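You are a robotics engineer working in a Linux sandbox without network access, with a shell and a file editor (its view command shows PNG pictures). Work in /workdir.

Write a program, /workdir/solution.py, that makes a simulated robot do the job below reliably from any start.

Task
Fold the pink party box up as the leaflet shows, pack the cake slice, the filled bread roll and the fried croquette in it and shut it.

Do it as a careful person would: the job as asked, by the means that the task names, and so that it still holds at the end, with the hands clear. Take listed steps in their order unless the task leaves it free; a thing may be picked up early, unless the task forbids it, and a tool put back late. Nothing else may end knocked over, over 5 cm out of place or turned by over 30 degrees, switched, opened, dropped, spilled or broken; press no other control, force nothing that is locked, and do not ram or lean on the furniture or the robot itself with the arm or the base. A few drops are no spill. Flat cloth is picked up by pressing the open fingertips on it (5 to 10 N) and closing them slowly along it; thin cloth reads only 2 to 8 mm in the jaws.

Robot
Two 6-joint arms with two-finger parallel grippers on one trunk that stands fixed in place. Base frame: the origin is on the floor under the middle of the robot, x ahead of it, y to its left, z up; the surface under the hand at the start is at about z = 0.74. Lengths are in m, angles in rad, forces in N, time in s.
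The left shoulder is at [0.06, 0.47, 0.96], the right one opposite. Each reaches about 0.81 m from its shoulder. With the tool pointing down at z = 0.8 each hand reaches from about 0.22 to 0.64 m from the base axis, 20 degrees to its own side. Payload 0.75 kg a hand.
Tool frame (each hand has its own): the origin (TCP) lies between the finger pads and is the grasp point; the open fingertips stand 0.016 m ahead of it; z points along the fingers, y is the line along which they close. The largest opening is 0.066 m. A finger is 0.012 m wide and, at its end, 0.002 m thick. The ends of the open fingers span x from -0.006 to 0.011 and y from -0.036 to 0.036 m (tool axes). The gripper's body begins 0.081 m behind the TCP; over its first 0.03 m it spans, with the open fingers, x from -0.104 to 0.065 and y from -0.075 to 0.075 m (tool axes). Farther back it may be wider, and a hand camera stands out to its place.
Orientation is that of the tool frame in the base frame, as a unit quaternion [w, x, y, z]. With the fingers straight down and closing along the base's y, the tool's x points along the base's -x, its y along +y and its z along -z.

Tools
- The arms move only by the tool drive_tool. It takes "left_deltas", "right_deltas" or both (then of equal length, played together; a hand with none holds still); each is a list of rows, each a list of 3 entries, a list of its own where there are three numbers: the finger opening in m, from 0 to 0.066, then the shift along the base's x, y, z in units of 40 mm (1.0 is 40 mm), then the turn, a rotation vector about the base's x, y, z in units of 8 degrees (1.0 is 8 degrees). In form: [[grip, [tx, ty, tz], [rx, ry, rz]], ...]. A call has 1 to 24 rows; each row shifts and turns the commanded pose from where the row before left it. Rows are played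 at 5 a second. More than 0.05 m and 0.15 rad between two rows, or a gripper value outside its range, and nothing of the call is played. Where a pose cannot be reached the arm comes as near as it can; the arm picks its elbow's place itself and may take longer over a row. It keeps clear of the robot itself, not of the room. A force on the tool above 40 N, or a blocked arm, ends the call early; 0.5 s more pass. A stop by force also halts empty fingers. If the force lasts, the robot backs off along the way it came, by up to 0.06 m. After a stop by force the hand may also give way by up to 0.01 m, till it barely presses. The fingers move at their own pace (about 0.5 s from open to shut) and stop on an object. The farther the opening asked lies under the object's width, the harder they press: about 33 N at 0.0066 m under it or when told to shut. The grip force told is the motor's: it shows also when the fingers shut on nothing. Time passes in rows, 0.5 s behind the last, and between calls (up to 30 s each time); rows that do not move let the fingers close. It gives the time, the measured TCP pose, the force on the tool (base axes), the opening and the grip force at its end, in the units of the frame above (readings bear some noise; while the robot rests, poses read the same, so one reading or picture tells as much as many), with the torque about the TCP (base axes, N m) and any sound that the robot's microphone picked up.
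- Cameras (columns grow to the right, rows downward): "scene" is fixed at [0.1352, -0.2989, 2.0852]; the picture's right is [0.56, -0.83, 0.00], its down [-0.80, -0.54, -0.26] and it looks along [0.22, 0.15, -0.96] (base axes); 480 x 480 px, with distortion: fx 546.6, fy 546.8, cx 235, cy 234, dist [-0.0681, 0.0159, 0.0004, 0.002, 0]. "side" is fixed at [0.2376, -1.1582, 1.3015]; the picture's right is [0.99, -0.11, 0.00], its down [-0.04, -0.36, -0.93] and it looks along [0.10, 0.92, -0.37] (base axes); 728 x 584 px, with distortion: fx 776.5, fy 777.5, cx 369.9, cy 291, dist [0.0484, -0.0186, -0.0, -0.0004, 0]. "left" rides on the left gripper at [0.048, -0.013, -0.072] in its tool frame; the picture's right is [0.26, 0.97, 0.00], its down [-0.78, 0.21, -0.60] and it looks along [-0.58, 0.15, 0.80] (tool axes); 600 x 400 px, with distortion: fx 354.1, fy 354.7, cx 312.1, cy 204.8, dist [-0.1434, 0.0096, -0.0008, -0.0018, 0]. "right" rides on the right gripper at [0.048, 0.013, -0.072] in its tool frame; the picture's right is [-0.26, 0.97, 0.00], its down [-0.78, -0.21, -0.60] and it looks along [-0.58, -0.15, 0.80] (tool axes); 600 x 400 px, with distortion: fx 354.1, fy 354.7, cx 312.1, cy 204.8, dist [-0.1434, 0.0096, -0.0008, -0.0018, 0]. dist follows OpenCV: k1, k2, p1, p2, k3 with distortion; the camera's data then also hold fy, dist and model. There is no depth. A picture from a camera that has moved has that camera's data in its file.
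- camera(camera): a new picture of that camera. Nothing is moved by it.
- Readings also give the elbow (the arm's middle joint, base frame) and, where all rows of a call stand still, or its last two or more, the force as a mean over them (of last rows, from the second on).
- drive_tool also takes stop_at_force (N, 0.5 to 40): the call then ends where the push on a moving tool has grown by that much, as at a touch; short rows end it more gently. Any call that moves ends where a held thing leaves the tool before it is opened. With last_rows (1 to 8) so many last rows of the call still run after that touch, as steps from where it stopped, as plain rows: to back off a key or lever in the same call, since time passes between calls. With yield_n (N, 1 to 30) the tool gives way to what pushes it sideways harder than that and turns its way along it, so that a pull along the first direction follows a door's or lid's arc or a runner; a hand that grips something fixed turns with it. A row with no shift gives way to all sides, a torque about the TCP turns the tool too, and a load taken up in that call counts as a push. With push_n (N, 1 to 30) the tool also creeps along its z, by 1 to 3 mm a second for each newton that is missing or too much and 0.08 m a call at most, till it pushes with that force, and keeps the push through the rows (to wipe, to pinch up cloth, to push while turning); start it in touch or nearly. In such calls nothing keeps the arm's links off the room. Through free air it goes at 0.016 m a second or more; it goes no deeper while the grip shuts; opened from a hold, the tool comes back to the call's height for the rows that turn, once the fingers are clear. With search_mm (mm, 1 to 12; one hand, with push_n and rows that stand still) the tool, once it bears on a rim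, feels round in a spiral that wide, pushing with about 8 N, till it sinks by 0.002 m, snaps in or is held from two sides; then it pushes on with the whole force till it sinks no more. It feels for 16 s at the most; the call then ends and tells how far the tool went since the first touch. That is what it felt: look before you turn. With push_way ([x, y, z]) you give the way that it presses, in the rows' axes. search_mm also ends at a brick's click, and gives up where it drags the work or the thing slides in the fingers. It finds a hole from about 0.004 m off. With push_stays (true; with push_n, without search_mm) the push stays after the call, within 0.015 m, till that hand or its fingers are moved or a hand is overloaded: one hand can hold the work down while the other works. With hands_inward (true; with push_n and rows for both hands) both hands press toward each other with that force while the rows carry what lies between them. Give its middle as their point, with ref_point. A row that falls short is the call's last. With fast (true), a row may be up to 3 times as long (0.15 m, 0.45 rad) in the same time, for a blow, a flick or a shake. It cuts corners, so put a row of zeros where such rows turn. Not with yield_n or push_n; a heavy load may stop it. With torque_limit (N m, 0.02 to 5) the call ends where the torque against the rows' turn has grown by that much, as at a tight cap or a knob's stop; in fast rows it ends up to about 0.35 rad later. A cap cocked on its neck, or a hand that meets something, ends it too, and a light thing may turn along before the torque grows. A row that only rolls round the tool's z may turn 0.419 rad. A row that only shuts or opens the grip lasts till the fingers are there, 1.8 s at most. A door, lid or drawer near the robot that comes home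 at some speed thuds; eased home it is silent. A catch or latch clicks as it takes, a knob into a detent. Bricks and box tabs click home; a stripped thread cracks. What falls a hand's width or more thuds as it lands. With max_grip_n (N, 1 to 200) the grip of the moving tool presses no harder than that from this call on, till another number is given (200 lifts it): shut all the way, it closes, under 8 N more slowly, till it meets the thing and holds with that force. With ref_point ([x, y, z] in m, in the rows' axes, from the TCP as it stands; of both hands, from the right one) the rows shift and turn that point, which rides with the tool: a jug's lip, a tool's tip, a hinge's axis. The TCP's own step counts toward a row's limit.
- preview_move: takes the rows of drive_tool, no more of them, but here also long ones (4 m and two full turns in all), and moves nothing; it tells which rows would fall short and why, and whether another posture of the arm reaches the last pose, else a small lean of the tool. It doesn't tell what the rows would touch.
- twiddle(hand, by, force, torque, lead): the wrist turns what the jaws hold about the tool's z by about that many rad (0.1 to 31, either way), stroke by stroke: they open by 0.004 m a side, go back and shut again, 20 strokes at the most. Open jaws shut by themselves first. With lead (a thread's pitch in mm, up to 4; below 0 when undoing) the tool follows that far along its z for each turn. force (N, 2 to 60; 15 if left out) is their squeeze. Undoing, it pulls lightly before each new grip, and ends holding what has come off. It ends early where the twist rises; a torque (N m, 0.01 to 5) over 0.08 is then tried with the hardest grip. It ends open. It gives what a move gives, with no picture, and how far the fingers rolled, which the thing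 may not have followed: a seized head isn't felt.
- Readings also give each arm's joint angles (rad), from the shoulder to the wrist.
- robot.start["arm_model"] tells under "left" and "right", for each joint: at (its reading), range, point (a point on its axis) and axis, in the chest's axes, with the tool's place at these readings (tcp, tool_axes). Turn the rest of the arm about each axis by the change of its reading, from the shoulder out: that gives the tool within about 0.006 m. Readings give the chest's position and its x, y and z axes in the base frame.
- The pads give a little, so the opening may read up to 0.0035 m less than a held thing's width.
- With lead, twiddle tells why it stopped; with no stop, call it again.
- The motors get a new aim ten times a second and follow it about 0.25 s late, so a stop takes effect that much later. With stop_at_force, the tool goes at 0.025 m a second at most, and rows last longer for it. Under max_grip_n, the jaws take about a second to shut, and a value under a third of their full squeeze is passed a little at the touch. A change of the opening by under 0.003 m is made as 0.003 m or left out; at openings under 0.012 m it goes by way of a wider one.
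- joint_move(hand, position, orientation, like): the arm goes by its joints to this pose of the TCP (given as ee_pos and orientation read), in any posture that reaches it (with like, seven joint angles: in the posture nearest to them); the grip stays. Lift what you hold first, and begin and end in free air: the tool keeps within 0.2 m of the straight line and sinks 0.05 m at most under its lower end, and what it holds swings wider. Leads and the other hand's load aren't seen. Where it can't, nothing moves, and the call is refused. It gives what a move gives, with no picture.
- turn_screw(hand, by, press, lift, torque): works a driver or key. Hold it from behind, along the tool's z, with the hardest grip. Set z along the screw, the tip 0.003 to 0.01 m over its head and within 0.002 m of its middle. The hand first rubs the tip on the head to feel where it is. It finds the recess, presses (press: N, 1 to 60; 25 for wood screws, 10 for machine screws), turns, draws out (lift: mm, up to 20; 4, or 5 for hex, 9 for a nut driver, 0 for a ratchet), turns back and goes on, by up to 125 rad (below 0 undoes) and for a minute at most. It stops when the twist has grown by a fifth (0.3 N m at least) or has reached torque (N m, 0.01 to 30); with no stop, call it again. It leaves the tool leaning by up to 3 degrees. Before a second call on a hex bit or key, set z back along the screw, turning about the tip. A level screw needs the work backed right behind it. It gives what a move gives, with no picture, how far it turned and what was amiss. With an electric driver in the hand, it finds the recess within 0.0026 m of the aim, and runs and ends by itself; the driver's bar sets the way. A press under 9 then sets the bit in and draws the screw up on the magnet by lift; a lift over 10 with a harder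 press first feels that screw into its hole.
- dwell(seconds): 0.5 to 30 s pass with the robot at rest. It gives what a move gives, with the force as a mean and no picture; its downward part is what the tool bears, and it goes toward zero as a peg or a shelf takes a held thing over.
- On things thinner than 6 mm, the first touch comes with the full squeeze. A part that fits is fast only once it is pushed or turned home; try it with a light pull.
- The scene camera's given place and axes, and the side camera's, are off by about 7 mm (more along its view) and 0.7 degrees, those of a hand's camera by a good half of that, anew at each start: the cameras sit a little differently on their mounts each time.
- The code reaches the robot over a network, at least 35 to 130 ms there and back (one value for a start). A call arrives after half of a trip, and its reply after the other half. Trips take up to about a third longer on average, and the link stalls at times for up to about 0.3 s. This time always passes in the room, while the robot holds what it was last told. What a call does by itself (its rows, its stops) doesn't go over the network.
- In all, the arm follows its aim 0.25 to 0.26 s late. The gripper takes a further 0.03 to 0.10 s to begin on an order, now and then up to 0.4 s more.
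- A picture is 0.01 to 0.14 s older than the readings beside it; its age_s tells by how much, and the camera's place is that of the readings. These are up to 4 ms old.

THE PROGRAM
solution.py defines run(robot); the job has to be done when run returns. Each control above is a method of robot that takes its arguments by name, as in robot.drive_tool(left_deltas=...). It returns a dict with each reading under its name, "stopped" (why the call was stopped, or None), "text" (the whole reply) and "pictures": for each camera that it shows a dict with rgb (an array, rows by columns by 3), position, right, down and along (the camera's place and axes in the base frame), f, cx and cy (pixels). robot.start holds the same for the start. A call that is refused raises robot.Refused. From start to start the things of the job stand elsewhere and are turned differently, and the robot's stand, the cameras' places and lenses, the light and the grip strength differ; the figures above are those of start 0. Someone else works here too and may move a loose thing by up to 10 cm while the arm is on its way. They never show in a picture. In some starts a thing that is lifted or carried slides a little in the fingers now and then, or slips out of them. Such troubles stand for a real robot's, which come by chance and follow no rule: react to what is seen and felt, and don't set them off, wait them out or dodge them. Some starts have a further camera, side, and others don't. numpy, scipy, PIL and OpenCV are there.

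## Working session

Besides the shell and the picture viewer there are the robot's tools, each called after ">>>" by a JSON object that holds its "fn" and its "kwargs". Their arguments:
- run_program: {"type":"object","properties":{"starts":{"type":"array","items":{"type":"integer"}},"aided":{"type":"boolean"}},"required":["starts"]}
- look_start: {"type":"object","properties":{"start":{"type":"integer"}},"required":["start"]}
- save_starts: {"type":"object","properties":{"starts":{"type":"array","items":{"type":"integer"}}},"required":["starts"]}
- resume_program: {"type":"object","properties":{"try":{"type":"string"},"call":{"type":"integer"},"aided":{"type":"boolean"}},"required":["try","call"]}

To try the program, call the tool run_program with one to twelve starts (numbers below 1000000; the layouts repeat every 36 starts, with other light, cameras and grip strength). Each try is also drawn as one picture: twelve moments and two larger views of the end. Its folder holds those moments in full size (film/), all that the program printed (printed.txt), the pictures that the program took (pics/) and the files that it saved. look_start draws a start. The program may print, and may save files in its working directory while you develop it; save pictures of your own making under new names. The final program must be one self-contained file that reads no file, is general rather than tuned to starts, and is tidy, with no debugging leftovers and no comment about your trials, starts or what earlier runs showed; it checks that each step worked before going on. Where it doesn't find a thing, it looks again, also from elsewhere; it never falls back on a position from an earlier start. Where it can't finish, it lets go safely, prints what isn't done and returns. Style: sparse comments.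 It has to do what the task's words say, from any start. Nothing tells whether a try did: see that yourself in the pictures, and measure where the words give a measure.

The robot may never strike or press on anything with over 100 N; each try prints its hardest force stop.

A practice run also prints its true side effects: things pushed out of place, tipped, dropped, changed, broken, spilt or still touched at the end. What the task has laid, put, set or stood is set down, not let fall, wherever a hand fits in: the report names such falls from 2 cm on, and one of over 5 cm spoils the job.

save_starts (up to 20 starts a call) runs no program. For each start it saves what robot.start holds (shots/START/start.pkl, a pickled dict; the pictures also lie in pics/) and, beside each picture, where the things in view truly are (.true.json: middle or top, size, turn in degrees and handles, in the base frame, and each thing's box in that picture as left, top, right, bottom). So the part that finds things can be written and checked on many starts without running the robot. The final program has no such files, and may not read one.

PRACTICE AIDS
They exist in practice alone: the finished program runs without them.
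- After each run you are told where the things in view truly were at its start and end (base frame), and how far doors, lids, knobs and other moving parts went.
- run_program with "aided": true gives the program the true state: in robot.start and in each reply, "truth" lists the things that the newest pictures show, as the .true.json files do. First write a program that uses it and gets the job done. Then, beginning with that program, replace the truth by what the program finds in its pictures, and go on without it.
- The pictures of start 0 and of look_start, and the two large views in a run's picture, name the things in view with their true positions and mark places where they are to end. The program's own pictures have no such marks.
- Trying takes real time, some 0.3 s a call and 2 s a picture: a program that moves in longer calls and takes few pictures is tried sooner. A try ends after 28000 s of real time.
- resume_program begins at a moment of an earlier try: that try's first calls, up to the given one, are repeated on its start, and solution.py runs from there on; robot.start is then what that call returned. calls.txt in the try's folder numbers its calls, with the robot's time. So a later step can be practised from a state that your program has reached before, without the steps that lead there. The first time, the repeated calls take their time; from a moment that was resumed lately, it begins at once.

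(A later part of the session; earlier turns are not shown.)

View /workdir/v/a.png

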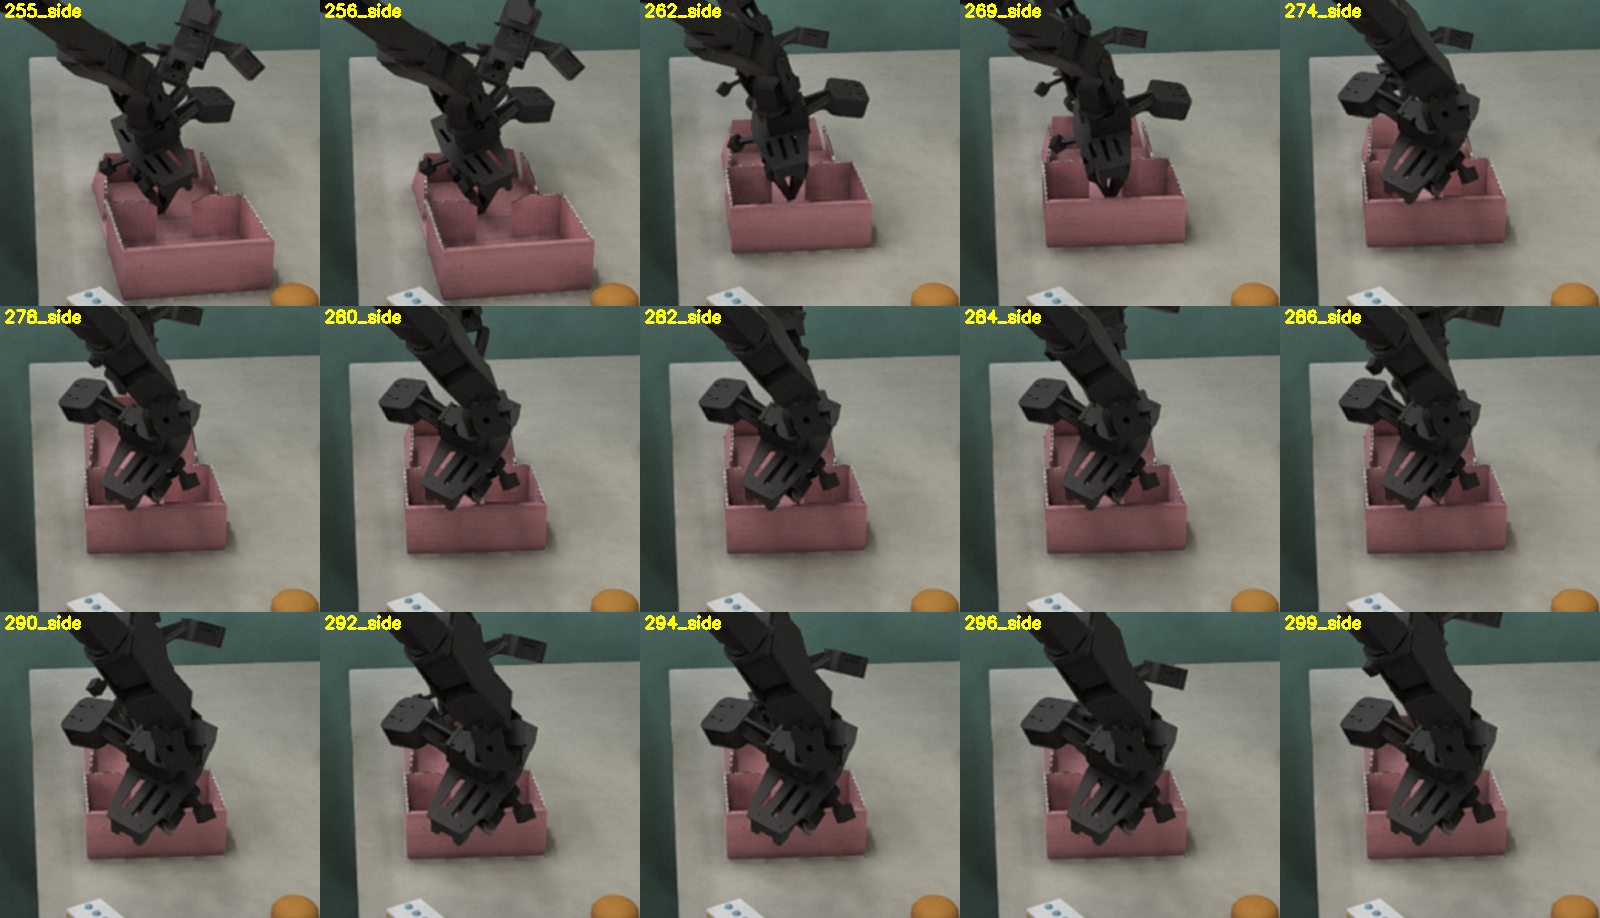

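```bash
cd /workdir && ls && wc -l dev/*.py && cat dev/core.py dev/model.py dev/dbg.py
```

```text
an1.py
build.py
dev
dry.py
fmap.py
hand.py
ident.py
mont.py
pics
r1.py
rect.py
runs
shots
solution.py
start0
v
  222 dev/core.py
   58 dev/dbg.py
   22 dev/e1.py
   14 dev/e10.py
   12 dev/e11.py
   19 dev/e2.py
   22 dev/e3.py
   23 dev/e4.py
   20 dev/e5.py
   17 dev/e6.py
   13 dev/e7.py
    4 dev/e8.py
   17 dev/e9.py
   25 dev/kin.py
   40 dev/model.py
  264 dev/ops.py
  112 dev/plan.py
    4 dev/t.py
   70 dev/x0.py
  118 dev/x1.py
  131 dev/x2.py
 1227 total
import numpy as np, cv2
from scipy.spatial.transform import Rotation as Rot
D = np.pi / 180
X, Y, Z = np.eye(3)
TABLE = 740.0            # all lengths are in mm
FINGER = 16.0            # fingertips ahead of the TCP
OPEN = 66.0


def unit(v):
    v = np.asarray(v, float)
    return v / np.linalg.norm(v)


def rot(axis, deg):
    k = np.cross(np.eye(3), unit(axis))
    return np.eye(3) + np.sin(deg * D) * k + (1 - np.cos(deg * D)) * k @ k


def rotvec(R):
    return Rot.from_matrix(R).as_rotvec()


def turn(v):
    return Rot.from_rotvec(v).as_matrix()


def frame(z, y):
    z = unit(z)
    y = unit(y - z * (y @ z))
    return np.column_stack([np.cross(y, z), y, z])


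def sin(deg):
    return np.sin(deg * D)


def cos(deg):
    return np.cos(deg * D)


def wrap(deg):
    return (deg + 180) % 360 - 180


JOINTS = [0, 1, 3, 4, 5, 6]


class Kinematics:
    """Six joints to the point between the fingertips, and back."""

    def __init__(self, model, chest):
        self.at = np.array(model['at'])[JOINTS]
        self.range = np.array(model['range'])[JOINTS]
        self.points = (np.array(model['point'])[JOINTS] + chest) * 1000
        self.axes = np.array([unit(a) for a in np.array(model['axis'])[JOINTS]])
        u, _, v = np.linalg.svd(np.array(model['tool_axes']).T)
        self.R = u @ v
        self.tip = (np.array(model['tcp']) + chest) * 1000 + FINGER * self.R[:, 2]
        self.shoulder, elbow, wrist = self.points[[1, 2, 4]]
        self.upper, self.fore = np.linalg.norm(elbow - self.shoulder), np.linalg.norm(wrist - elbow)
        self.hand = self.R.T @ (self.tip - wrist)
        self.angles = self.arm_angles(wrist)

    def forward(self, q):
        R, t, A, P = np.eye(3), np.zeros(3), [], []
        for axis, point, Ri in zip(self.axes, self.points, turn(self.axes * (q - self.at)[:, None])):
            A.append(R @ axis)
            P.append(R @ point + t)
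            t, R = t + R @ (point - Ri @ point), R @ Ri
        p = R @ self.tip + t
        return p, R @ self.R, np.vstack([np.cross(A, p - np.array(P)).T, np.transpose(A)])

    def reach(self, p, R):
        return np.linalg.norm(p - R @ self.hand - self.shoulder)

    def arm_angles(self, wrist):
        d = wrist - self.shoulder
        a, b, c = self.upper, self.fore, min(np.linalg.norm(d), self.upper + self.fore - 1)
        rise = np.arctan2(d[2], np.hypot(d[0], d[1])) + np.arccos((a * a + c * c - b * b) / (2 * a * c))
        return np.array([np.arctan2(d[1], d[0]) * self.axes[0, 2], -rise, -np.arccos((a * a + b * b - c * c) / (2 * a * b))])

    def inverse(self, p, R, near=None):
        q = self.at.copy()
        q[:3] += self.arm_angles(p - R @ self.hand) - self.angles
        q[3:] = 0
        _, R0, J = self.forward(q)
        roll, pitch, last = J[3:, 3:].T
        B = frame(roll, pitch)
        a, b, c = Rot.from_matrix(B.T @ R @ R0.T @ B).as_euler('ZYZ')
        options = [np.array([a, b, c]), np.array([a + np.pi, -b, c + np.pi])]
        goal = np.zeros(3) if near is None else near[3:]
        options = [goal + (o * [1, 1, np.sign(roll @ last)] - goal + np.pi) % (2 * np.pi) - np.pi for o in options]
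        q[3:] = options[0] if near is None else min(options, key=lambda o: np.abs(o - goal).sum())
        for _ in range(2):
            p1, R1, J = self.forward(q)
            J[:3] /= 1000
            step = J.T @ np.linalg.solve(J @ J.T + 1e-5 * np.eye(6), np.r_[(p - p1) / 1000, rotvec(R @ R1.T)])
            q += np.clip(step, -0.02, 0.02)
        return q


class Arm:
    """Turns wanted fingertip poses and forces into rows, allowing for the joints' sag and friction."""
    FRICTION = np.array([[3, 2, 8.3, 2.5, 2, 5], [0.01, 0.021, 0, 0, 0, 0]]) * 1e-3      # at no reach, and per mm
    SAG = np.array([0, 63, 0, 0, 40, 0]) * 1e-6
    STIFFNESS = np.array([97, 230, 300, 50, 160, 20]) * 1e3

    def __init__(self, start, name):
        self.name = name
        self.kin = Kinematics(start['arm_model'][name], np.array(start['chest position']))
        self.side = np.sign(self.kin.shoulder[1])
        self.bias, self.slack = np.zeros(6), np.zeros(6)
        self.read(start)
        self.grip = min(OPEN, self.width)
        self.resync()

    def read(self, reply):
        w, x, y, z = reply[self.name + '_orientation']
        self.R = Rot.from_quat([x, y, z, w]).as_matrix()
        self.tip = np.array(reply[self.name + '_ee_pos']) * 1000 + FINGER * self.R[:, 2]
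        self.q = self.kin.inverse(self.tip, self.R, np.array(reply[self.name + '_joint angles'])[JOINTS])
        self.force = np.array(reply[self.name + '_wrist_force'])
        self.width = reply[self.name + '_grip_width'] * 1000

    def resync(self):
        self.aim_q, self.loaded_q, self.push = self.q.copy(), self.q.copy(), np.zeros(3)
        self.command = self.kin.forward(self.q + self.SAG * self.kin.forward(self.q)[2][2] - self.bias)[:2]

    def aim(self):
        return self.kin.forward(self.aim_q)[:2]

    def upright(self, p, R, rest, near):
        """The joints at the rest pose, with the hand stood up from this pose without a spin."""
        q, tilt = self.kin.inverse(p, R, near), np.cross(R[:, 2], -Z)
        for t in (0.25, 0.5, 0.75, 1):
            q = self.kin.inverse(p + (rest - p) * t, turn(tilt / np.sinc(np.arccos(-R[2, 2]) / np.pi) * t) @ R, q)
        return np.clip(q, self.kin.range[:, 0] + 0.3, self.kin.range[:, 1] - 0.3)

    def row(self, p, R, grip, push):
        q = np.clip(self.kin.inverse(p, R, self.aim_q), self.kin.range[:, 0] + 0.03, self.kin.range[:, 1] - 0.03)
        J = self.kin.forward(q)[2]
        loaded = q + push @ J[:3] / self.STIFFNESS
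        self.slack = np.clip(self.slack + (loaded - self.loaded_q) / 0.002, -1, 1)
        self.aim_q, self.loaded_q, self.grip, self.push = q, loaded, grip, push
        p1, R1, _ = self.kin.forward(loaded + self.SAG * J[2] - self.bias + [1, abs(J[2, 1])] @ self.FRICTION * self.slack)
        p0, R0 = self.command
        shift, spin = p1 - FINGER * R1[:, 2] - (p0 - FINGER * R0[:, 2]), rotvec(R1 @ R0.T)
        k = max(1, np.linalg.norm(shift) / 49.5, np.linalg.norm(spin) / 0.149)
        R1 = turn(spin / k) @ R0
        self.command = p0 + shift / k + FINGER * (R1 - R0)[:, 2], R1
        return [float(np.clip(grip, 0, OPEN)) / 1000, list(shift / k / 40), list(spin / k / (8 * D))]


def at(p=None, R=None, grip=None, push=(0, 0, 0), step=None):
    """A waypoint; what is None stays as it was. step is the longest shift of a row on the way there."""
    return p, R, grip, np.array(push, float), step


class Motion:
    def __init__(self, robot, start):
        self.robot = robot
        self.left, self.right = Arm(start, 'left'), Arm(start, 'right')

    def go(self, ways, step=30, hold=0, free=False, **options):
        """Play waypoints, {arm: [...]}, in step. After a free move the rest error trims later moves."""
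        count = max(map(len, ways.values()))
        now = {a: (*a.aim(), a.grip, a.push) for a in ways}
        rows = {a: [] for a in ways}
        for i in range(count):
            goal, n = {}, 1
            for a, way in ways.items():
                p, R, grip, push = now[a]
                if i < len(way):
                    new = [old if v is None else v for v, old in zip(way[i], (*now[a], step))]
                    n = max(n, np.linalg.norm(new[0] - p) / new[4], np.linalg.norm(rotvec(new[1] @ R.T)) / (7.5 * D),
                            np.linalg.norm(new[3] - push) / 5)
                goal[a] = tuple(new[:4]) if i < len(way) else now[a]
            n = int(np.ceil(n - 1e-3))
            for a in ways:
                (p, R, grip, push), (p1, R1, grip1, push1) = now[a], goal[a]
                spin = rotvec(R1 @ R.T)
                rows[a] += [a.row(p + (p1 - p) * t, turn(spin * t) @ R, grip + (grip1 - grip) * t, push + (push1 - push) * t)
                            for t in np.arange(1, n + 1) / n]
            now = goal
        for a in ways:
            rows[a] += [[rows[a][-1][0], [0, 0, 0], [0, 0, 0]]] * hold
        for part in np.array_split(np.arange(len(rows[a])), -(-len(rows[a]) // 24)):
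            reply = self.drive(**{a.name + '_deltas': rows[a][part[0]:part[-1] + 1] for a in ways}, **options)
            upset = reply['stopped'] or ('out of reach' if 'out of reach' in reply['text'] else None)
            if upset:
                break
        for a in (self.left, self.right):
            a.read(reply)
        for a in ways:
            a.error = a.tip - now[a][0]
            if upset:
                a.resync()
            elif free:
                a.bias += 0.8 * (a.q - a.aim_q)
                a.aim_q, a.loaded_q = a.q.copy(), a.q.copy()
        return upset

    def drive(self, **arguments):
        return self.robot.drive_tool(**arguments)

    def travel(self, goals, height):
        """Free move, {arm: (p, R, grip) or None}: up to that height, by way of the arm's upright rest pose, and down to p."""
        ways, spins = {}, {}
        for a, goal in goals.items():
            rest = np.array([370, 225 * a.side, TABLE + max(height, 120)])
            p0, R0 = a.aim()
            spins[a] = [a.upright(p0, R0, rest, a.aim_q)] * 2
            ways[a] = [at(np.r_[p0[:2], max(p0[2], TABLE + height)], step=25), at(rest, a.kin.forward(spins[a][0])[1])], []
            if goal:
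                p, R, grip = goal
                spins[a][1] = a.upright(p, R, rest, None)
                ways[a][1].extend([at(np.r_[p[:2], max(p[2], TABLE + height)], R, grip), at(p, step=25)])
        n = 1 + int(max(abs(q1 - q0).max() for q0, q1 in spins.values()) / 1.5)
        for a, (q0, q1) in spins.items():
            ways[a] = ways[a][0] + [at(R=a.kin.forward(q)[1]) for q in np.linspace(q0, q1, n + 1)[1:]] + ways[a][1]
        return self.go(ways, step=40, free=True)
def mirrored(half):
    return half + [(-x, y) for x, y in half[::-1]]


def blank_panels():
    """name: (parent, a point of the crease, the way away from it, outline), in the flat blank's axes."""
    panels = {
        'base': (None, None, None, mirrored([(81.5, -66.6), (81.5, 66.7)])),
        'front': ('base', (0, -66.6), (0, -1), mirrored([(80.5, -124.5), (80.5, -66.6)])),
        'top': ('front', (0, -124.5), (0, -1), mirrored([(79.5, -131.5), (79.5, -124.5)])),
        'inner': ('top', (0, -131.5), (0, -1), mirrored([(28, -188), (29, -190.5), (63, -190.5), (64, -188), (78, -188), (79, -131.5)])),
        'back': ('base', (0, 66.7), (0, 1), mirrored([(80.5, 66.7), (80.5, 124.6)])),
        'lid': ('back', (0, 124.6), (0, 1), mirrored([(77.2, 124.6), (77.2, 247.1)])),
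        'flap': ('lid', (0, 247.1), (0, 1), mirrored([(72, 247.1), (59, 296.7)]))}
    for s in (-1, 1):
        def side(points, e=1):
            return [(s * x, e * y) for x, y in points]
        panels['side', s] = ('base', (s * 81.5, 0), (s, 0), side([(81.5, -63.2), (139.7, -63.2), (139.7, 63.2), (81.5, 63.2)]))
        panels['wing', s] = ('lid', (s * 77.2, 0), (s, 0),
                             side([(77.2, 128), (96, 138), (111, 151), (122, 166), (127, 183), (127, 219), (77.2, 240)]))
        for e in (-1, 1):
            panels['ear', s, e] = (('side', s), (0, e * 63.2), (0, e),
                                   side([(83.5, 63.2), (139.7, 63.2), (139.7, 104), (129, 122.2), (83.5, 122.2)], e))
    return panels


PANELS = blank_panels()


def panel_frames(angles):
    """Each panel's turn and shift from the flat blank, at these fold angles."""
    frames = {}
    for name, (parent, point, out, _) in PANELS.items():
        if parent is None:
            frames[name] = np.eye(3), np.zeros(3)
            continue
        R0, t0 = frames[parent]
        R, c = rot((out[1], -out[0], 0), angles.get(name, 0)), np.r_[point, 1.5]
        frames[name] = R0 @ R, t0 + R0 @ (c - R @ c)
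    return frames
import pickle, base64, copy
np.set_printoptions(precision=1,suppress=True,linewidth=160)
class Dev(Motion):
    def __init__(s,robot):
        st=pickle.loads(base64.b64decode(STATE)) if STATE else None
        start=dict(robot.start)
        if st: start.update(st['fixed'])
        s.fixed={k:start[k] for k in('arm_model','chest position')}
        super().__init__(robot,start); s.T={}; s.n=0; s.log={}; s.mem={}; s.strict=True; s.angles={}; s.last=start
        if st:
            s.angles=st.get('angles',{}); s.n=st['n']; s.T=st['T']; s.mem=st['mem']
            for a in(s.left,s.right): a.__dict__.update(st[a.name])
        s.note(robot.start)
    def note(s,r):
        s.cur={t['name'].replace('pink party box ','').replace('pink party ',''):t for t in r.get('truth',[])}
        s.T.update(s.cur)
    def keep(s):
        s.log[s.n]=copy.deepcopy(dict(angles=s.angles,n=s.n,T=s.T,mem=s.mem,fixed=s.fixed,**{a.name:{k:v for k,v in a.__dict__.items() if k!='kin'} for a in(s.left,s.right)}))
    def pic(s,c):
        r=s.robot.camera(camera=c); s.n+=1; s.note(r); s.keep(); return r['pictures'][c]
    def drive(s,**kw):
        r=s.robot.drive_tool(**kw); s.n+=1; s.note(r); s.last=r
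        extra=[l for l in r['text'].split('\n') if l and not l.startswith(('time','left_','right_','chest','left joints','right joints'))]
        if extra: print(f'#{s.n} !!',*extra)
        return r
    shown={}
    def fresh(s,n,v):
        if abs(s.shown.get(n,0)-v)<1.5: return False
        s.shown[n]=v; return True
    def ang(s):
        ab=lambda n:''.join(w[0] for w in n.split()) if n!='lid' else 'lid'
        if 'box' not in s.T: return ''
        b=s.T['box']
        return ' '.join(f"{ab(n)}={t['now']:.0f}" for n,t in sorted(s.cur.items()) if 'now' in t and abs(t['now'])>0.6 and s.fresh(n,t['now']))+f" box={b['centre'][0]*1000:.0f},{b['centre'][1]*1000:.0f},{b['yaw']:.0f}"+(f" t{b['tilt']}" if b['tilt'] else '')
    def go(s,ways,tag=None,**kw):
        r=super().go(ways,**kw)
        for a in(s.left,s.right): a.moment=np.array(s.last[a.name+'_moment'])
        s.keep()
        if r and s.strict: print('stopped in',tag); s.pic('side'); raise SystemExit
        if tag is not None:
            print(f"#{s.n} {tag}",*[f"{a.name[0]}: e={np.round(a.error).astype(int)} F={np.round(a.force).astype(int)} g={a.width:.0f}" for a in ways],'|',s.ang())
        return r
    def say(s,tag): print(f"#{s.n} {tag} |",s.ang())
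    def box(s):
        t=s.T['box']; return Pose(t['centre'][0]*1000,t['centre'][1]*1000,t['yaw'])
class Pose:
    def __init__(s,x,y,yaw):
        s.c=np.array([x,y,TABLE]); s.yaw=yaw; s.R=rot(Z,yaw); s.x,s.y=s.R[:,0],s.R[:,1]
    def __call__(s,x,y,z=0): return s.c+s.R@np.array([x,y,z],float)
def run(robot):
    m=Dev(robot)
    try: job(m)
    except SystemExit: pass
    finally: pickle.dump(m.log,open('state.pkl','wb'))
def tab(m):
    a=[m.T[n]['now'] for n in('front wall','wall top','inner wall')]
    R,t=panel_frames(dict(zip(('front','top','inner'),a)))['inner']
    print('   tab',a,np.round(R@(0,-190.4,1.5)+t,2)[1:],'grip',round(m.right.width,1),m.last['right_grip_force'],m.last.get('sound',''))
```

```bash
cd /workdir && cat dev/plan.py dev/ops.py dev/e8.py build.py
```

```text
PLATFORM = 184.0, 833.0      # front edge and top of the robot's own base plate


def lean(toward, deg):
    return rot(np.cross(Z, toward), deg)


def down(bulk):
    """Fingers down, with the hand's bulky side (tool -x) facing that way."""
    return frame(-Z, np.cross(Z, bulk))


def heading(deg):
    return np.array([cos(deg), sin(deg), 0])


def home(arm, p):
    d = arm.kin.shoulder - p
    return np.arctan2(d[1], d[0]) / D


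def pad(R, side, grip=OPEN):
    """From the tip of the finger on that side to the point between the tips."""
    return -np.sign(side @ R[:, 1]) * R[:, 1] * grip / 2


def hand_blocks(grip):
    """The hand as blocks (x, y and z ranges) about the point between the tips: body first, then fingers."""
    blocks = [(-22, 22, -75, 75, -113, -88), (22, 65, -18, 18, -110, -80), (-104, -55, -22, 22, -145, -108),
              (-55, 30, -30, 30, -150, -113), (-28, 28, -28, 28, -240, -150)]
    for w, y0, y1, z0, z1 in ((12, 1, 11, -25, -12), (17, 3, 17, -38, -25), (22, 4, 24, -52, -38), (26, 5, 31, -88, -52)):
        blocks += [(-w, w, grip / 2 + y0, grip / 2 + y1, z0, z1), (-w, w, -grip / 2 - y1, -grip / 2 - y0, z0, z1)]
    blocks = np.array(blocks, float).reshape(-1, 3, 2)
    return blocks.mean(2), np.diff(blocks)[..., 0] / 2


GRID = np.array([(x, y, z) for x in (-1, 0, 1) for y in (-1, -0.5, 0, 0.5, 1) for z in (-1, 0, 1)])


class Hand:
    def __init__(self, p, R, grip):
        self.p, self.R = p, R
        self.centres, self.halves = hand_blocks(grip)
        self.points = (self.centres[:, None] + self.halves[:, None] * GRID).reshape(-1, 3) @ R.T + p
        self.body = self.points[:5 * len(GRID)]

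    def gap(self, points, blocks=slice(None)):
        local = (points - self.p) @ self.R
        local = local[np.linalg.norm(local + 100 * Z, axis=1) < 200]
        d = np.abs(local[:, None] - self.centres[blocks]) - self.halves[blocks]
        return np.min(np.linalg.norm(np.maximum(d, 0), axis=2) + np.minimum(d.max(2), 0), initial=99)


class Option:
    """One way for an arm to do a step, with the smallest margin (mm) that it leaves."""
    REACH, shared = 592, None

    def __init__(self, arm, poses, cost=0.0, **data):
        self.arm, self.poses, self.cost = arm, poses, cost
        self.__dict__.update(data)
        self.p, self.R = poses[0][:2]

    def rate(self, obstacles, worked, leaflet):
        self.why = 'reach'
        self.margin = min(self.REACH - self.arm.kin.reach(p, R) for p, R, _ in self.poses)
        self.hands, q = [], None
        for p, R, grip in self.poses:
            if self.margin < -15:
                break
            q = self.arm.kin.inverse(p, R, q)
            hand = Hand(p, R, grip)
            self.hands.append(hand)
            m = dict(limit=np.min([q - self.arm.kin.range[:, 0], self.arm.kin.range[:, 1] - q]) / D * 1.5,
                     wrist=q[4] / D - 10, table=hand.body[:, 2].min() - TABLE - 5,
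                     platform=np.maximum(hand.points[:, 0] - PLATFORM[0], hand.points[:, 2] - PLATFORM[1]).min(),
                     leaflet=leaflet(hand.points), things=hand.gap(obstacles) + 4, worked=hand.gap(worked, slice(5)))
            k = min(m, key=m.get)
            if m[k] < self.margin:
                self.margin, self.why = m[k], k
        return self


def worth(margin):
    return min(margin, 20) - max(10 - margin, 0)


def choose(workers, holders):
    """The best pair of rated options that keeps the hands apart."""
    best, pair = -1e9, None
    workers, holders = (sorted((o for o in group if o.margin > -15), key=lambda o: o.cost - worth(o.margin)) for group in (workers, holders))
    for w in workers:
        for h in holders:
            score = worth(w.margin) + worth(h.margin) - w.cost - h.cost
            if score + 20 <= best:
                break
            if w.arm is h.arm or getattr(w, 'line', 0) != getattr(h, 'line', 0):
                continue
            apart = min(min(a.gap(b.points), b.gap(a.points)) for a in w.hands[:w.shared] for b in h.hands)
            if score + worth(apart) > best:
                best, pair, w.apart = score + worth(apart), (w, h), apart
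    return pair


def panel_points(box, angles, names):
    clouds = [np.zeros((0, 3))]
    for name, (R, t) in panel_frames(angles).items():
        if name in names:
            outline = np.array(PANELS[name][3])
            edge = np.vstack([np.linspace(a, b, int(np.linalg.norm(b - a) / 8) + 2) for a, b in zip(outline, np.roll(outline, 1, 0))])
            points = np.vstack([edge, (edge[::2] + outline.mean(0)) / 2])
            clouds.append((np.c_[points, np.full(len(points), 1.5)] @ R.T + t) @ box.R.T + box.c)
    return np.vstack(clouds)
def leaflet(points):
    return (LEAF - points[:, 0] + 0.5 * (points[:, 2] - TABLE)).min()
LEAF=600


def plan(m, box, workers, holders, worked, states=({},), tag=''):
    """states: fold angles that the worked panels pass through."""
    raised = [n for n, (R, t) in panel_frames(m.angles).items() if R[2, 2] < 0.99 and n not in worked]
    things = panel_points(box, m.angles, raised)
    now = panel_points(box, m.angles, worked)
    swept = np.vstack([panel_points(box, {**m.angles, **s}, worked) for s in states])
    w, h = choose([o.rate(things, now, leaflet) for o in workers], [o.rate(np.vstack([things, swept]), now, leaflet) for o in holders])
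    if hasattr(m,'mapping'): raise StopIteration((w,h))
    print('plan', tag, *[f'{o.arm.name} {o.note} m={o.margin:.0f}({o.why})' for o in (w, h)], f'apart={w.apart:.0f}')
    return w, h


def holds(m, spots):
    """Ways to press on one of these spots with shut fingers."""
    return [Option(a, [(p, lean(heading(home(a, p) + way), deg) @ down(heading(home(a, p) + bulk)), 0)], cost + deg / 10, line=line, note=(line, way, deg, bulk))
            for a in (m.left, m.right) for line, p, cost in spots
            for way, deg in [(0, 10)] + [(way, deg) for way in (-60, -30, 0, 30, 60) for deg in (22, 34)] for bulk in (50, 95, 140, 180, 220, 265, 310)]


def press(m, spots, force):
    m.go({a: [at(p + Z * 5, step=6), at(p - Z * 1, push=-Z * 3, step=3)] for a, p in spots.items()})
    m.go({a: [at(a.tip, push=-Z * force)] for a in spots}, tag='press')


def drag(m, box, goal):
    spots = {m.left: (0, 205, 3), m.right: (0, 15, 3)} if m.angles.get('front') else {m.left: (0, 100, 3), m.right: (0, -100, 3)}
    steps = np.linspace(0, 1, 5)
    path = [Pose(*(box.c + (goal.c - box.c) * t)[:2], box.yaw + wrap(goal.yaw - box.yaw) * t) for t in steps]
    pts = {a: [b(*s) for b in path] for a, s in spots.items()}
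    R = {a: lean(heading(home(a, pts[a][2])), 20) @ down(X) for a in spots}
    m.travel({a: (pts[a][0] + Z * 15, R[a], 0) for a in spots}, 85)
    press(m, {a: pts[a][0] for a in spots}, 7)
    m.go({a: [at(np.r_[p[:2], a.tip[2]], push=-Z * 7 + unit(p - q + 1e-6) * 5, step=10) for q, p in zip(pts[a], pts[a][1:])] + [at(push=-Z * 7)] for a in spots}, tag='drag')
    m.go({a: [at(), at(pts[a][-1] + Z * 20, step=10)] for a in spots}, free=True, tag='up')


def arc(hinge, out, deg, r, t=0):
    """The point r from the crease and t outside the middle of a panel folded by deg."""
    return hinge + (out * cos(deg) + Z * sin(deg)) * r + (out * sin(deg) - Z * cos(deg)) * t


def pushers(m, hinges, out, keys):
    """Ways to push with the pad of the outer finger through keys(hinge)."""
    along = np.cross(Z, out)
    options = []
    for arm in (m.left, m.right):
        for line, hinge, cost in hinges:
            for tilt in (-30, -20, -10, 10, 20, 30):
                for tip_in in (12, 17):
                    for bulk in (-1, 1):
                        R = rot(Z, 12 * np.sign(tilt)) @ lean(along, tilt) @ lean(out, tip_in) @ down(along * bulk)
                        assert R[:, 0] @ out * R[2, 0] > 0
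                        options.append(Option(arm, [(p + pad(R, out, g), R, g) for p, g in keys(hinge)], cost + abs(tilt) / 10 + (17 - tip_in) / 3,
                                              hinge=hinge, line=line, REACH=555, note=(line, tilt, tip_in, bulk)))
    return options


def lift_edge(m, arm, hinge, out, length, top=42, force=11):
    """Lift a panel off the table by the friction on its edge, so that it stays ajar. Gives the felt crease."""
    edge = arc(hinge, out, 0, length, 1.5)
    m.go({arm: [at(edge + out * 10 + Z * 3, step=5), at(edge + out * 10, push=-Z * 2.5, step=3),
                at(edge, push=-Z * 2.5 - out * 3, step=4), at(push=-Z * 2.5 - out * force)]}, tag='edge')
    miss = arm.tip - edge
    felt = out * np.clip(miss @ out + 2, -8, 8) + Z * np.clip(miss[2], -4, 4)
    m.go({arm: [at(push=-Z * k - out * force) for k in (1.2, 0)] +
               [at(arc(hinge, out, a, length, 1.5), push=-out * force) for a in (2, 6, *np.linspace(14, top, 4))]}, tag='lift')
    hinge = hinge + felt
    m.go({arm: [at(arc(hinge, out, top * 0.6, length + 6, 1.5)), at(arc(hinge, out, 0, length + 8, -4), step=8)]}, tag='drop')
    return hinge


def fold_flat(m, arm, hinge, out, length, R, top, hold=15):
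    """Lift a panel, get beneath it and fold it over."""
    hinge = lift_edge(m, arm, hinge + pad(R, out) + Z * 6 * abs(R[2, 0]), out, length)
    way = [at(arc(hinge, out, 0, length + 6, 1.5) + Z * 2, step=4), at(arc(hinge, out, 0, length - 1, 1.5) + Z * 2, push=-out * 3, step=4)]
    way += [at(arc(hinge, out, a, length, 1.5) + R[:, 2] * 12, push=-out * 5) for a in range(18, 72, 9)]
    def over(a, push):
        grip = np.interp(a, (80, 150), (OPEN, 16))
        return at(arc(hinge, out, a, length - 14, 1.5) + pad(R, out, grip - OPEN), grip=grip, push=arc(0, out, a, 0, -push))
    m.go({arm: way + [over(a, np.interp(a, (140, 170), (4, 11))) for a in np.linspace(80, top, 9)]}, hold=hold, tag='top')
    m.go({arm: [over(a, 0) for a in np.linspace(top - 10, 80, 4)] + [at(arc(hinge, out, 72, length - 5, 3)), at(arc(hinge, out, 76, length + 20, 3))]}, tag='back')


def fold_side(m, s, top=167, hold=30):
    box = m.box(); out = box.x * s
    lines = (-45, 0, 45)
    w, h = plan(m, box, pushers(m, [(y, box(s * 81.5, y, 1.5), abs(y) / 20) for y in lines], out, lambda c: [(arc(c, out, 0, 68), OPEN), (arc(c, out, 165, 44), 16)]),
                holds(m, [(y, box(-s * 50, y + d, 3), abs(d) / 5) for y in lines for d in (-20, 0, 20) if abs(y + d) < 50]), [('side', s), ('ear', s, 1), ('ear', s, -1)], [{('side', s): 135}], 'side')
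    m.travel({h.arm: (h.p + Z * 15, h.R, 0), w.arm: (w.p + Z * 15, w.R, OPEN)}, 85)
    press(m, {h.arm: h.p}, 20)
    fold_flat(m, w.arm, w.hinge, out, 58.2, w.R, top, hold)
    m.angles.update({('side', s): 90, ('ear', s, 1): -35, ('ear', s, -1): -35})


def ear_way(box, s, e, R, peak, r=45, grip=40):
    """Waypoints that roll the outer fingertip round an ear's crease, low down so that the side stays upright."""
    u, v = box.x * s, box.y * e
    hinge = box(s * 84, e * 63.2, 17)
    corners = [R @ (k, np.sign(R[:, 1] @ u) * t, 0) for k in (-6, 6) for t in (0, 2)]
    way, p = [], None
    angles = np.linspace(peak, -45, 13)
    for a, b in zip(angles, np.r_[angles[1:], -55]):
        n = u * cos((a + b) / 2) + v * sin((a + b) / 2)
        c = min(corners, key=lambda c: c @ n) * [1, 1, 0]
        if p is None:
            p = hinge + (v * cos(a) - u * sin(a)) * r + n * 1.5 - c
        way.append(at(p + pad(R, u, grip), R, grip, push=-n * (a + 30) / 40))
        p = hinge + rot(Z, (b - a) * s * e) @ (p + c - hinge) - c
    return [at(way[-1][0] + u * 12 - v * 8, R, grip)] + way[::-1]


def fold_ear(m, s, e, peak=140, hold=12):
    box = m.box(); u, v = box.x * s, box.y * e
    options = []
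    for arm in (m.left, m.right):
        for tilt in (24, 30):
            for bulk in (-1, 1):
                R = lean(v, tilt) @ down(v * bulk)
                way = ear_way(box, s, e, R, peak)
                options.append(Option(arm, [way[i][:3] for i in (0, 4, 9, -1)], abs(tilt - 28) / 10, way=way, note=(tilt, bulk)))
    w, h = plan(m, box, options, holds(m, [(0, box(-s * x, -e * y, 3), y / 10) for x in (0, 25, 50) for y in (-20, 0, 20, 40)]),
                [('side', s), ('ear', s, e)], [{('ear', s, e): a} for a in (45, 90, 135)], 'ear')
    m.travel({h.arm: (h.p + Z * 15, h.R, 0), w.arm: w.poses[0]}, 90)
    press(m, {h.arm: h.p}, 20)
    m.pic('side'); m.go({w.arm: w.way}, hold=hold, tag='top')
    m.go({w.arm: [at(p, R, g) for p, R, g, *_ in w.way[-2:-7:-1]] + [at(w.way[-6][0] + Z * 70)]}, tag='back')
    m.angles['ear', s, e] = 85
    if e < 0:
        p = box(s * 83, -25, 42) + pad(w.R, u, 40)
        m.go({w.arm: [at(p + u * 28 + Z * 35), at(p + u * 28), at(p, push=-u * 2, step=8)]}, hold=2, tag='upright')
        m.go({w.arm: [at(p + u * 12, step=8), at(p + u * 12 + Z * 45)]}, tag='off')


def settle(m, goal):
    for _ in range(3):
        box = m.box()
        if np.linalg.norm(box.c - goal.c) < 8 and abs(wrap(box.yaw - goal.yaw)) < 3:
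            break
        drag(m, box, goal); m.pic('side')


def on_roll(box, x, angles, r):
    """The point on the inner wall's outer face, r from its crease."""
    R, t = panel_frames(dict(zip(('front', 'top', 'inner'), angles)))['inner']
    return box(*(R @ (x, -131.5 - r, 0) + t))


def raise_front(m):
    box = m.box(); out = -box.y
    states = [dict(front=70, top=25, inner=25)]
    w, h = plan(m, box, pushers(m, [(0, box(0, -128, 1.5), 0)], out, lambda c: [(arc(c, out, 0, 70), OPEN), (on_roll(box, 0, (70, 25, 25), 45), OPEN)]),
                holds(m, [(0, box(x, y, 3), abs(x) / 10 + y / 10) for x in (-30, 0, 30) for y in (0, 20, 40)]), ['front', 'top', 'inner'], states, 'front')
    m.travel({h.arm: (h.p + Z * 15, h.R, 0), w.arm: (w.p + Z * 15, w.R, OPEN)}, 90)
    press(m, {h.arm: h.p}, 20); m.pic('side')
    arm, R = w.arm, w.R
    hinge = lift_edge(m, arm, w.hinge + pad(R, out) + Z * 6 * abs(R[2, 0]), out, 60, top=52)
    shift = hinge - w.hinge
    way = [at(arc(hinge, out, 0, 66, 1.5) + Z * 2, step=4), at(arc(hinge, out, 0, 58, 1.5) + Z * 2, push=-out * 2, step=4)]
    way += [at(on_roll(box, 0, a, 56.5) + shift + R[:, 2] * 12, push=-out * 2) for a in
            ((3, 10, 10), (8, 15, 15), (15, 19, 19), (25, 22, 22), (37, 24, 24))]
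    way += [at(on_roll(box, 0, a, 44) + shift, push=-out * 2) for a in ((50, 25, 25), (62, 26, 26), (72, 27, 27), (82, 28, 28))]
    m.go({arm: way}, hold=2, tag='top')
    m.go({arm: [at(on_roll(box, 0, a, 44) + shift) for a in ((62, 22, 22), (45, 16, 16))] + [at(on_roll(box, 0, (30, 10, 10), 70) + shift + Z * 20)]}, tag='back')
    m.angles.update(front=41, top=11, inner=10)


def roll_way(box, R, r=43):
    out = -box.y
    way = []
    for front, curl in ((35, 16), (48, 28), (60, 40), (69, 50), (75, 62), (79, 76), (82, 90), (85, 104), (87, 118), (89, 132), (90, 146), (90, 160), (90, 172)):
        a, total = (front, curl / 2, curl / 2), front + curl
        p = on_roll(box, 0, a, 56.5) - Z * 17 + out * 9 if total < 112 else on_roll(box, 0, a, r) + out * 2 * (total < 180) + Z * 6 * abs(R[2, 0])
        grip = min(OPEN, (box(0, -68, 0) - p) @ out + np.interp(total, (185, 215), (24, 0)) if total > 170 else OPEN)
        way.append(at(p - pad(R, out, grip), R, grip, push=arc(0, out, min(total, 190), 0, -np.interp(total, (60, 180, 230), (1, 4, 3)))))
    return [at(way[0][0] + out * 20, R, OPEN)] + way


def roll_front(m):
    box = m.box()
    options = []
    for arm in (m.left, m.right):
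        for tilt in (-20, -10, 0, 10, 20):
            for bulk in (-1, 1):
                R = lean(box.x, tilt) @ down(box.x * bulk)
                way = roll_way(box, R)
                options.append(Option(arm, [way[i][:3] for i in (0, 8, -1)], abs(tilt) / 10, way=way, note=(tilt, bulk), REACH=570))
    w, h = plan(m, box, options, holds(m, [(0, box(x, y, 3), abs(x) / 10 + y / 10) for x in (-30, 0, 30) for y in (20, 35, 50)]),
                ['front', 'top', 'inner', ('ear', 1, -1), ('ear', -1, -1)], [dict(front=90, top=45, inner=45)], 'roll')
    m.travel({h.arm: (h.p + Z * 15, h.R, 0), w.arm: w.poses[0]}, 125)
    press(m, {h.arm: h.p}, 20); m.pic('side')
    for a, b in ((0, 5), (5, 7), (7, 8), (8, 9), (9, 10), (10, 12), (12, 14)):
        m.go({w.arm: w.way[a:b]}, tag=f'roll{b}'); m.pic('side')
    for f in (8, 15):
        m.go({w.arm: [at(box(0, -63, 26), grip=0)]}, hold=6, max_grip_n=f, tag='squeeze')
    m.go({w.arm: [at(grip=30)]}, hold=3, max_grip_n=200, tag='open'); m.pic('side'); m.say('')


def fold_wing(m, s, top=165, hold=25):
    box = m.box(); out = box.x * s
    w, h = plan(m, box, pushers(m, [(0, box(s * 77.2, 201, 1.5), 0)], out, lambda c: [(arc(c, out, 0, 60), OPEN), (arc(c, out, 165, 36), 16)]),
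                holds(m, [(0, box(-s * x, 201 + d, 3), abs(d) / 5 + (55 - x) / 10) for x in (40, 55) for d in (-20, 0, 20)]), [('wing', s)], [{('wing', s): 135}], 'wing')
    m.travel({h.arm: (h.p + Z * 15, h.R, 0), w.arm: (w.p + Z * 15, w.R, OPEN)}, 85)
    press(m, {h.arm: h.p}, 20)
    fold_flat(m, w.arm, w.hinge, out, 49.8, w.R, top, hold)
    m.angles['wing', s] = 95


def fold_flap(m, top=172, hold=25):
    box = m.box(); out = box.y
    w, h = plan(m, box, pushers(m, [(x, box(x, 247.1, 1.5), abs(x) / 20) for x in (-30, 0, 30)], out, lambda c: [(arc(c, out, 0, 60), OPEN), (arc(c, out, 165, 36), 16)]),
                holds(m, [(x, box(x + d, y, 3), abs(d) / 5) for x in (-30, 0, 30) for d in (-15, 0, 15) for y in (135, 150)]), ['flap'], [{'flap': 135}], 'flap')
    m.travel({h.arm: (h.p + Z * 15, h.R, 0), w.arm: (w.p + Z * 15, w.R, OPEN)}, 85)
    press(m, {h.arm: h.p}, 20)
    fold_flat(m, w.arm, w.hinge, out, 49.6, w.R, top, hold)
    m.angles['flap'] = 100


def on_lid(box, x, angles, r):
    R, t = panel_frames(dict(zip(('back', 'lid'), angles)))['lid']
    return box(*(R @ (x, 124.6 + r, 0) + t))


def low_corner(R):
    return min((R @ (x, y, 0) for x in (-6, 6) for y in (-2, 2)), key=lambda c: c[2])


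LID = ['back', 'lid', 'flap', ('wing', 1), ('wing', -1)]


def shut_lid(m):
    box = m.box(); out = box.y
    workers = pushers(m, [(0, box(0, 66.7, 1.5), 0)], out, lambda c: [(arc(c, out, 0, 192), OPEN), (on_lid(box, 0, (60, 33), 106), OPEN), (on_lid(box, 0, (88, 45), 106), 20), (on_lid(box, 0, (90, 90), 106), 0)])
    for o in workers:
        o.shared, o.REACH = 3, 585
    holders = [o for o in holds(m, [(0, box(x, -63, 61), abs(x) / 20) for x in (-40, 0, 40)]) if o.R[:, 2] @ out > 0.3]
    w, h = plan(m, box, workers, holders, LID, [dict(back=88, lid=45)], 'lid')
    spot = h.p - low_corner(h.R)
    m.travel({h.arm: (spot + Z * 15, h.R, 0), w.arm: (w.p + Z * 15, w.R, OPEN)}, 90)
    press(m, {h.arm: spot}, 16); m.pic('side')
    arm, R = w.arm, w.R
    shift = pad(R, out) + Z * 6 * abs(R[2, 0])
    edge = arc(w.hinge, out, 0, 182, 1.5) + shift
    m.go({arm: [at(edge + out * 10 + Z * 3, step=5), at(edge + out * 10, push=-Z * 2.5, step=3),
                at(edge, push=-Z * 2.5 - out * 3, step=4), at(push=-Z * 2.5 - out * 7)]}, tag='edge')
    m.go({arm: [at(push=-Z * k - out * 7) for k in (1.2, 0)] + [at(edge + Z * z - out * z / 8, push=-out * 7) for z in (2, 6, 14, 22)]}, tag='lift')
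    def way(path):
        points = []
        for a in path:
            grip = np.interp(sum(a), (95, 140), (OPEN, 16))
            p = on_lid(box, 0, a, 124) + R[:, 2] * min(20, sum(a)) if sum(a) < 90 else on_lid(box, 0, a, 104)
            points.append(at(p + shift + pad(R, out, grip - OPEN), grip=grip, push=arc(0, out, sum(a), 0, -1.5)))
        return points
    for path in (((10, 6), (20, 12)), ((32, 17), (45, 24), (60, 33)), ((72, 38), (82, 40)), ((90, 42),), ((90, 52),)):
        m.go({arm: way(path)}, tag=f'{path[-1]}'); m.pic('side')
    m.go({h.arm: [at(spot), at(spot + Z * 15 - out * 10), at(spot + Z * 20 - out * 110)]}, tag='off')
    for path in (((90, 62),), ((90, 72),), ((90, 82),), ((90, 90),)):
        m.go({arm: way(path)}, tag=f'{path[-1]}'); m.pic('side')
    m.go({arm: [at(push=-Z * 10)]}, hold=20, tag='home')
    m.go({arm: [at(arm.tip + Z * 90, step=10)]}, tag='up'); m.pic('side'); m.say('')
def job(m):
    m.pic('side')
    settle(m,Pose(385,10,0))
    shut_lid(m)
import sys,glob,pickle,base64
# build.py lib exp [run call]
st=None
if len(sys.argv)>3:
    d=sorted(glob.glob(f'runs/{sys.argv[3]}*'))[0]
    f=glob.glob(d+'/**/state.pkl',recursive=True)[0]
    st=base64.b64encode(pickle.dumps(pickle.load(open(f,'rb'))[int(sys.argv[4])])).decode()
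src=f'STATE={st!r}\n'+''.join(open(f'dev/{n}.py').read() for n in sys.argv[1].split(',')+[sys.argv[2]])
compile(src,'solution.py','exec'); open('solution.py','w').write(src)
```

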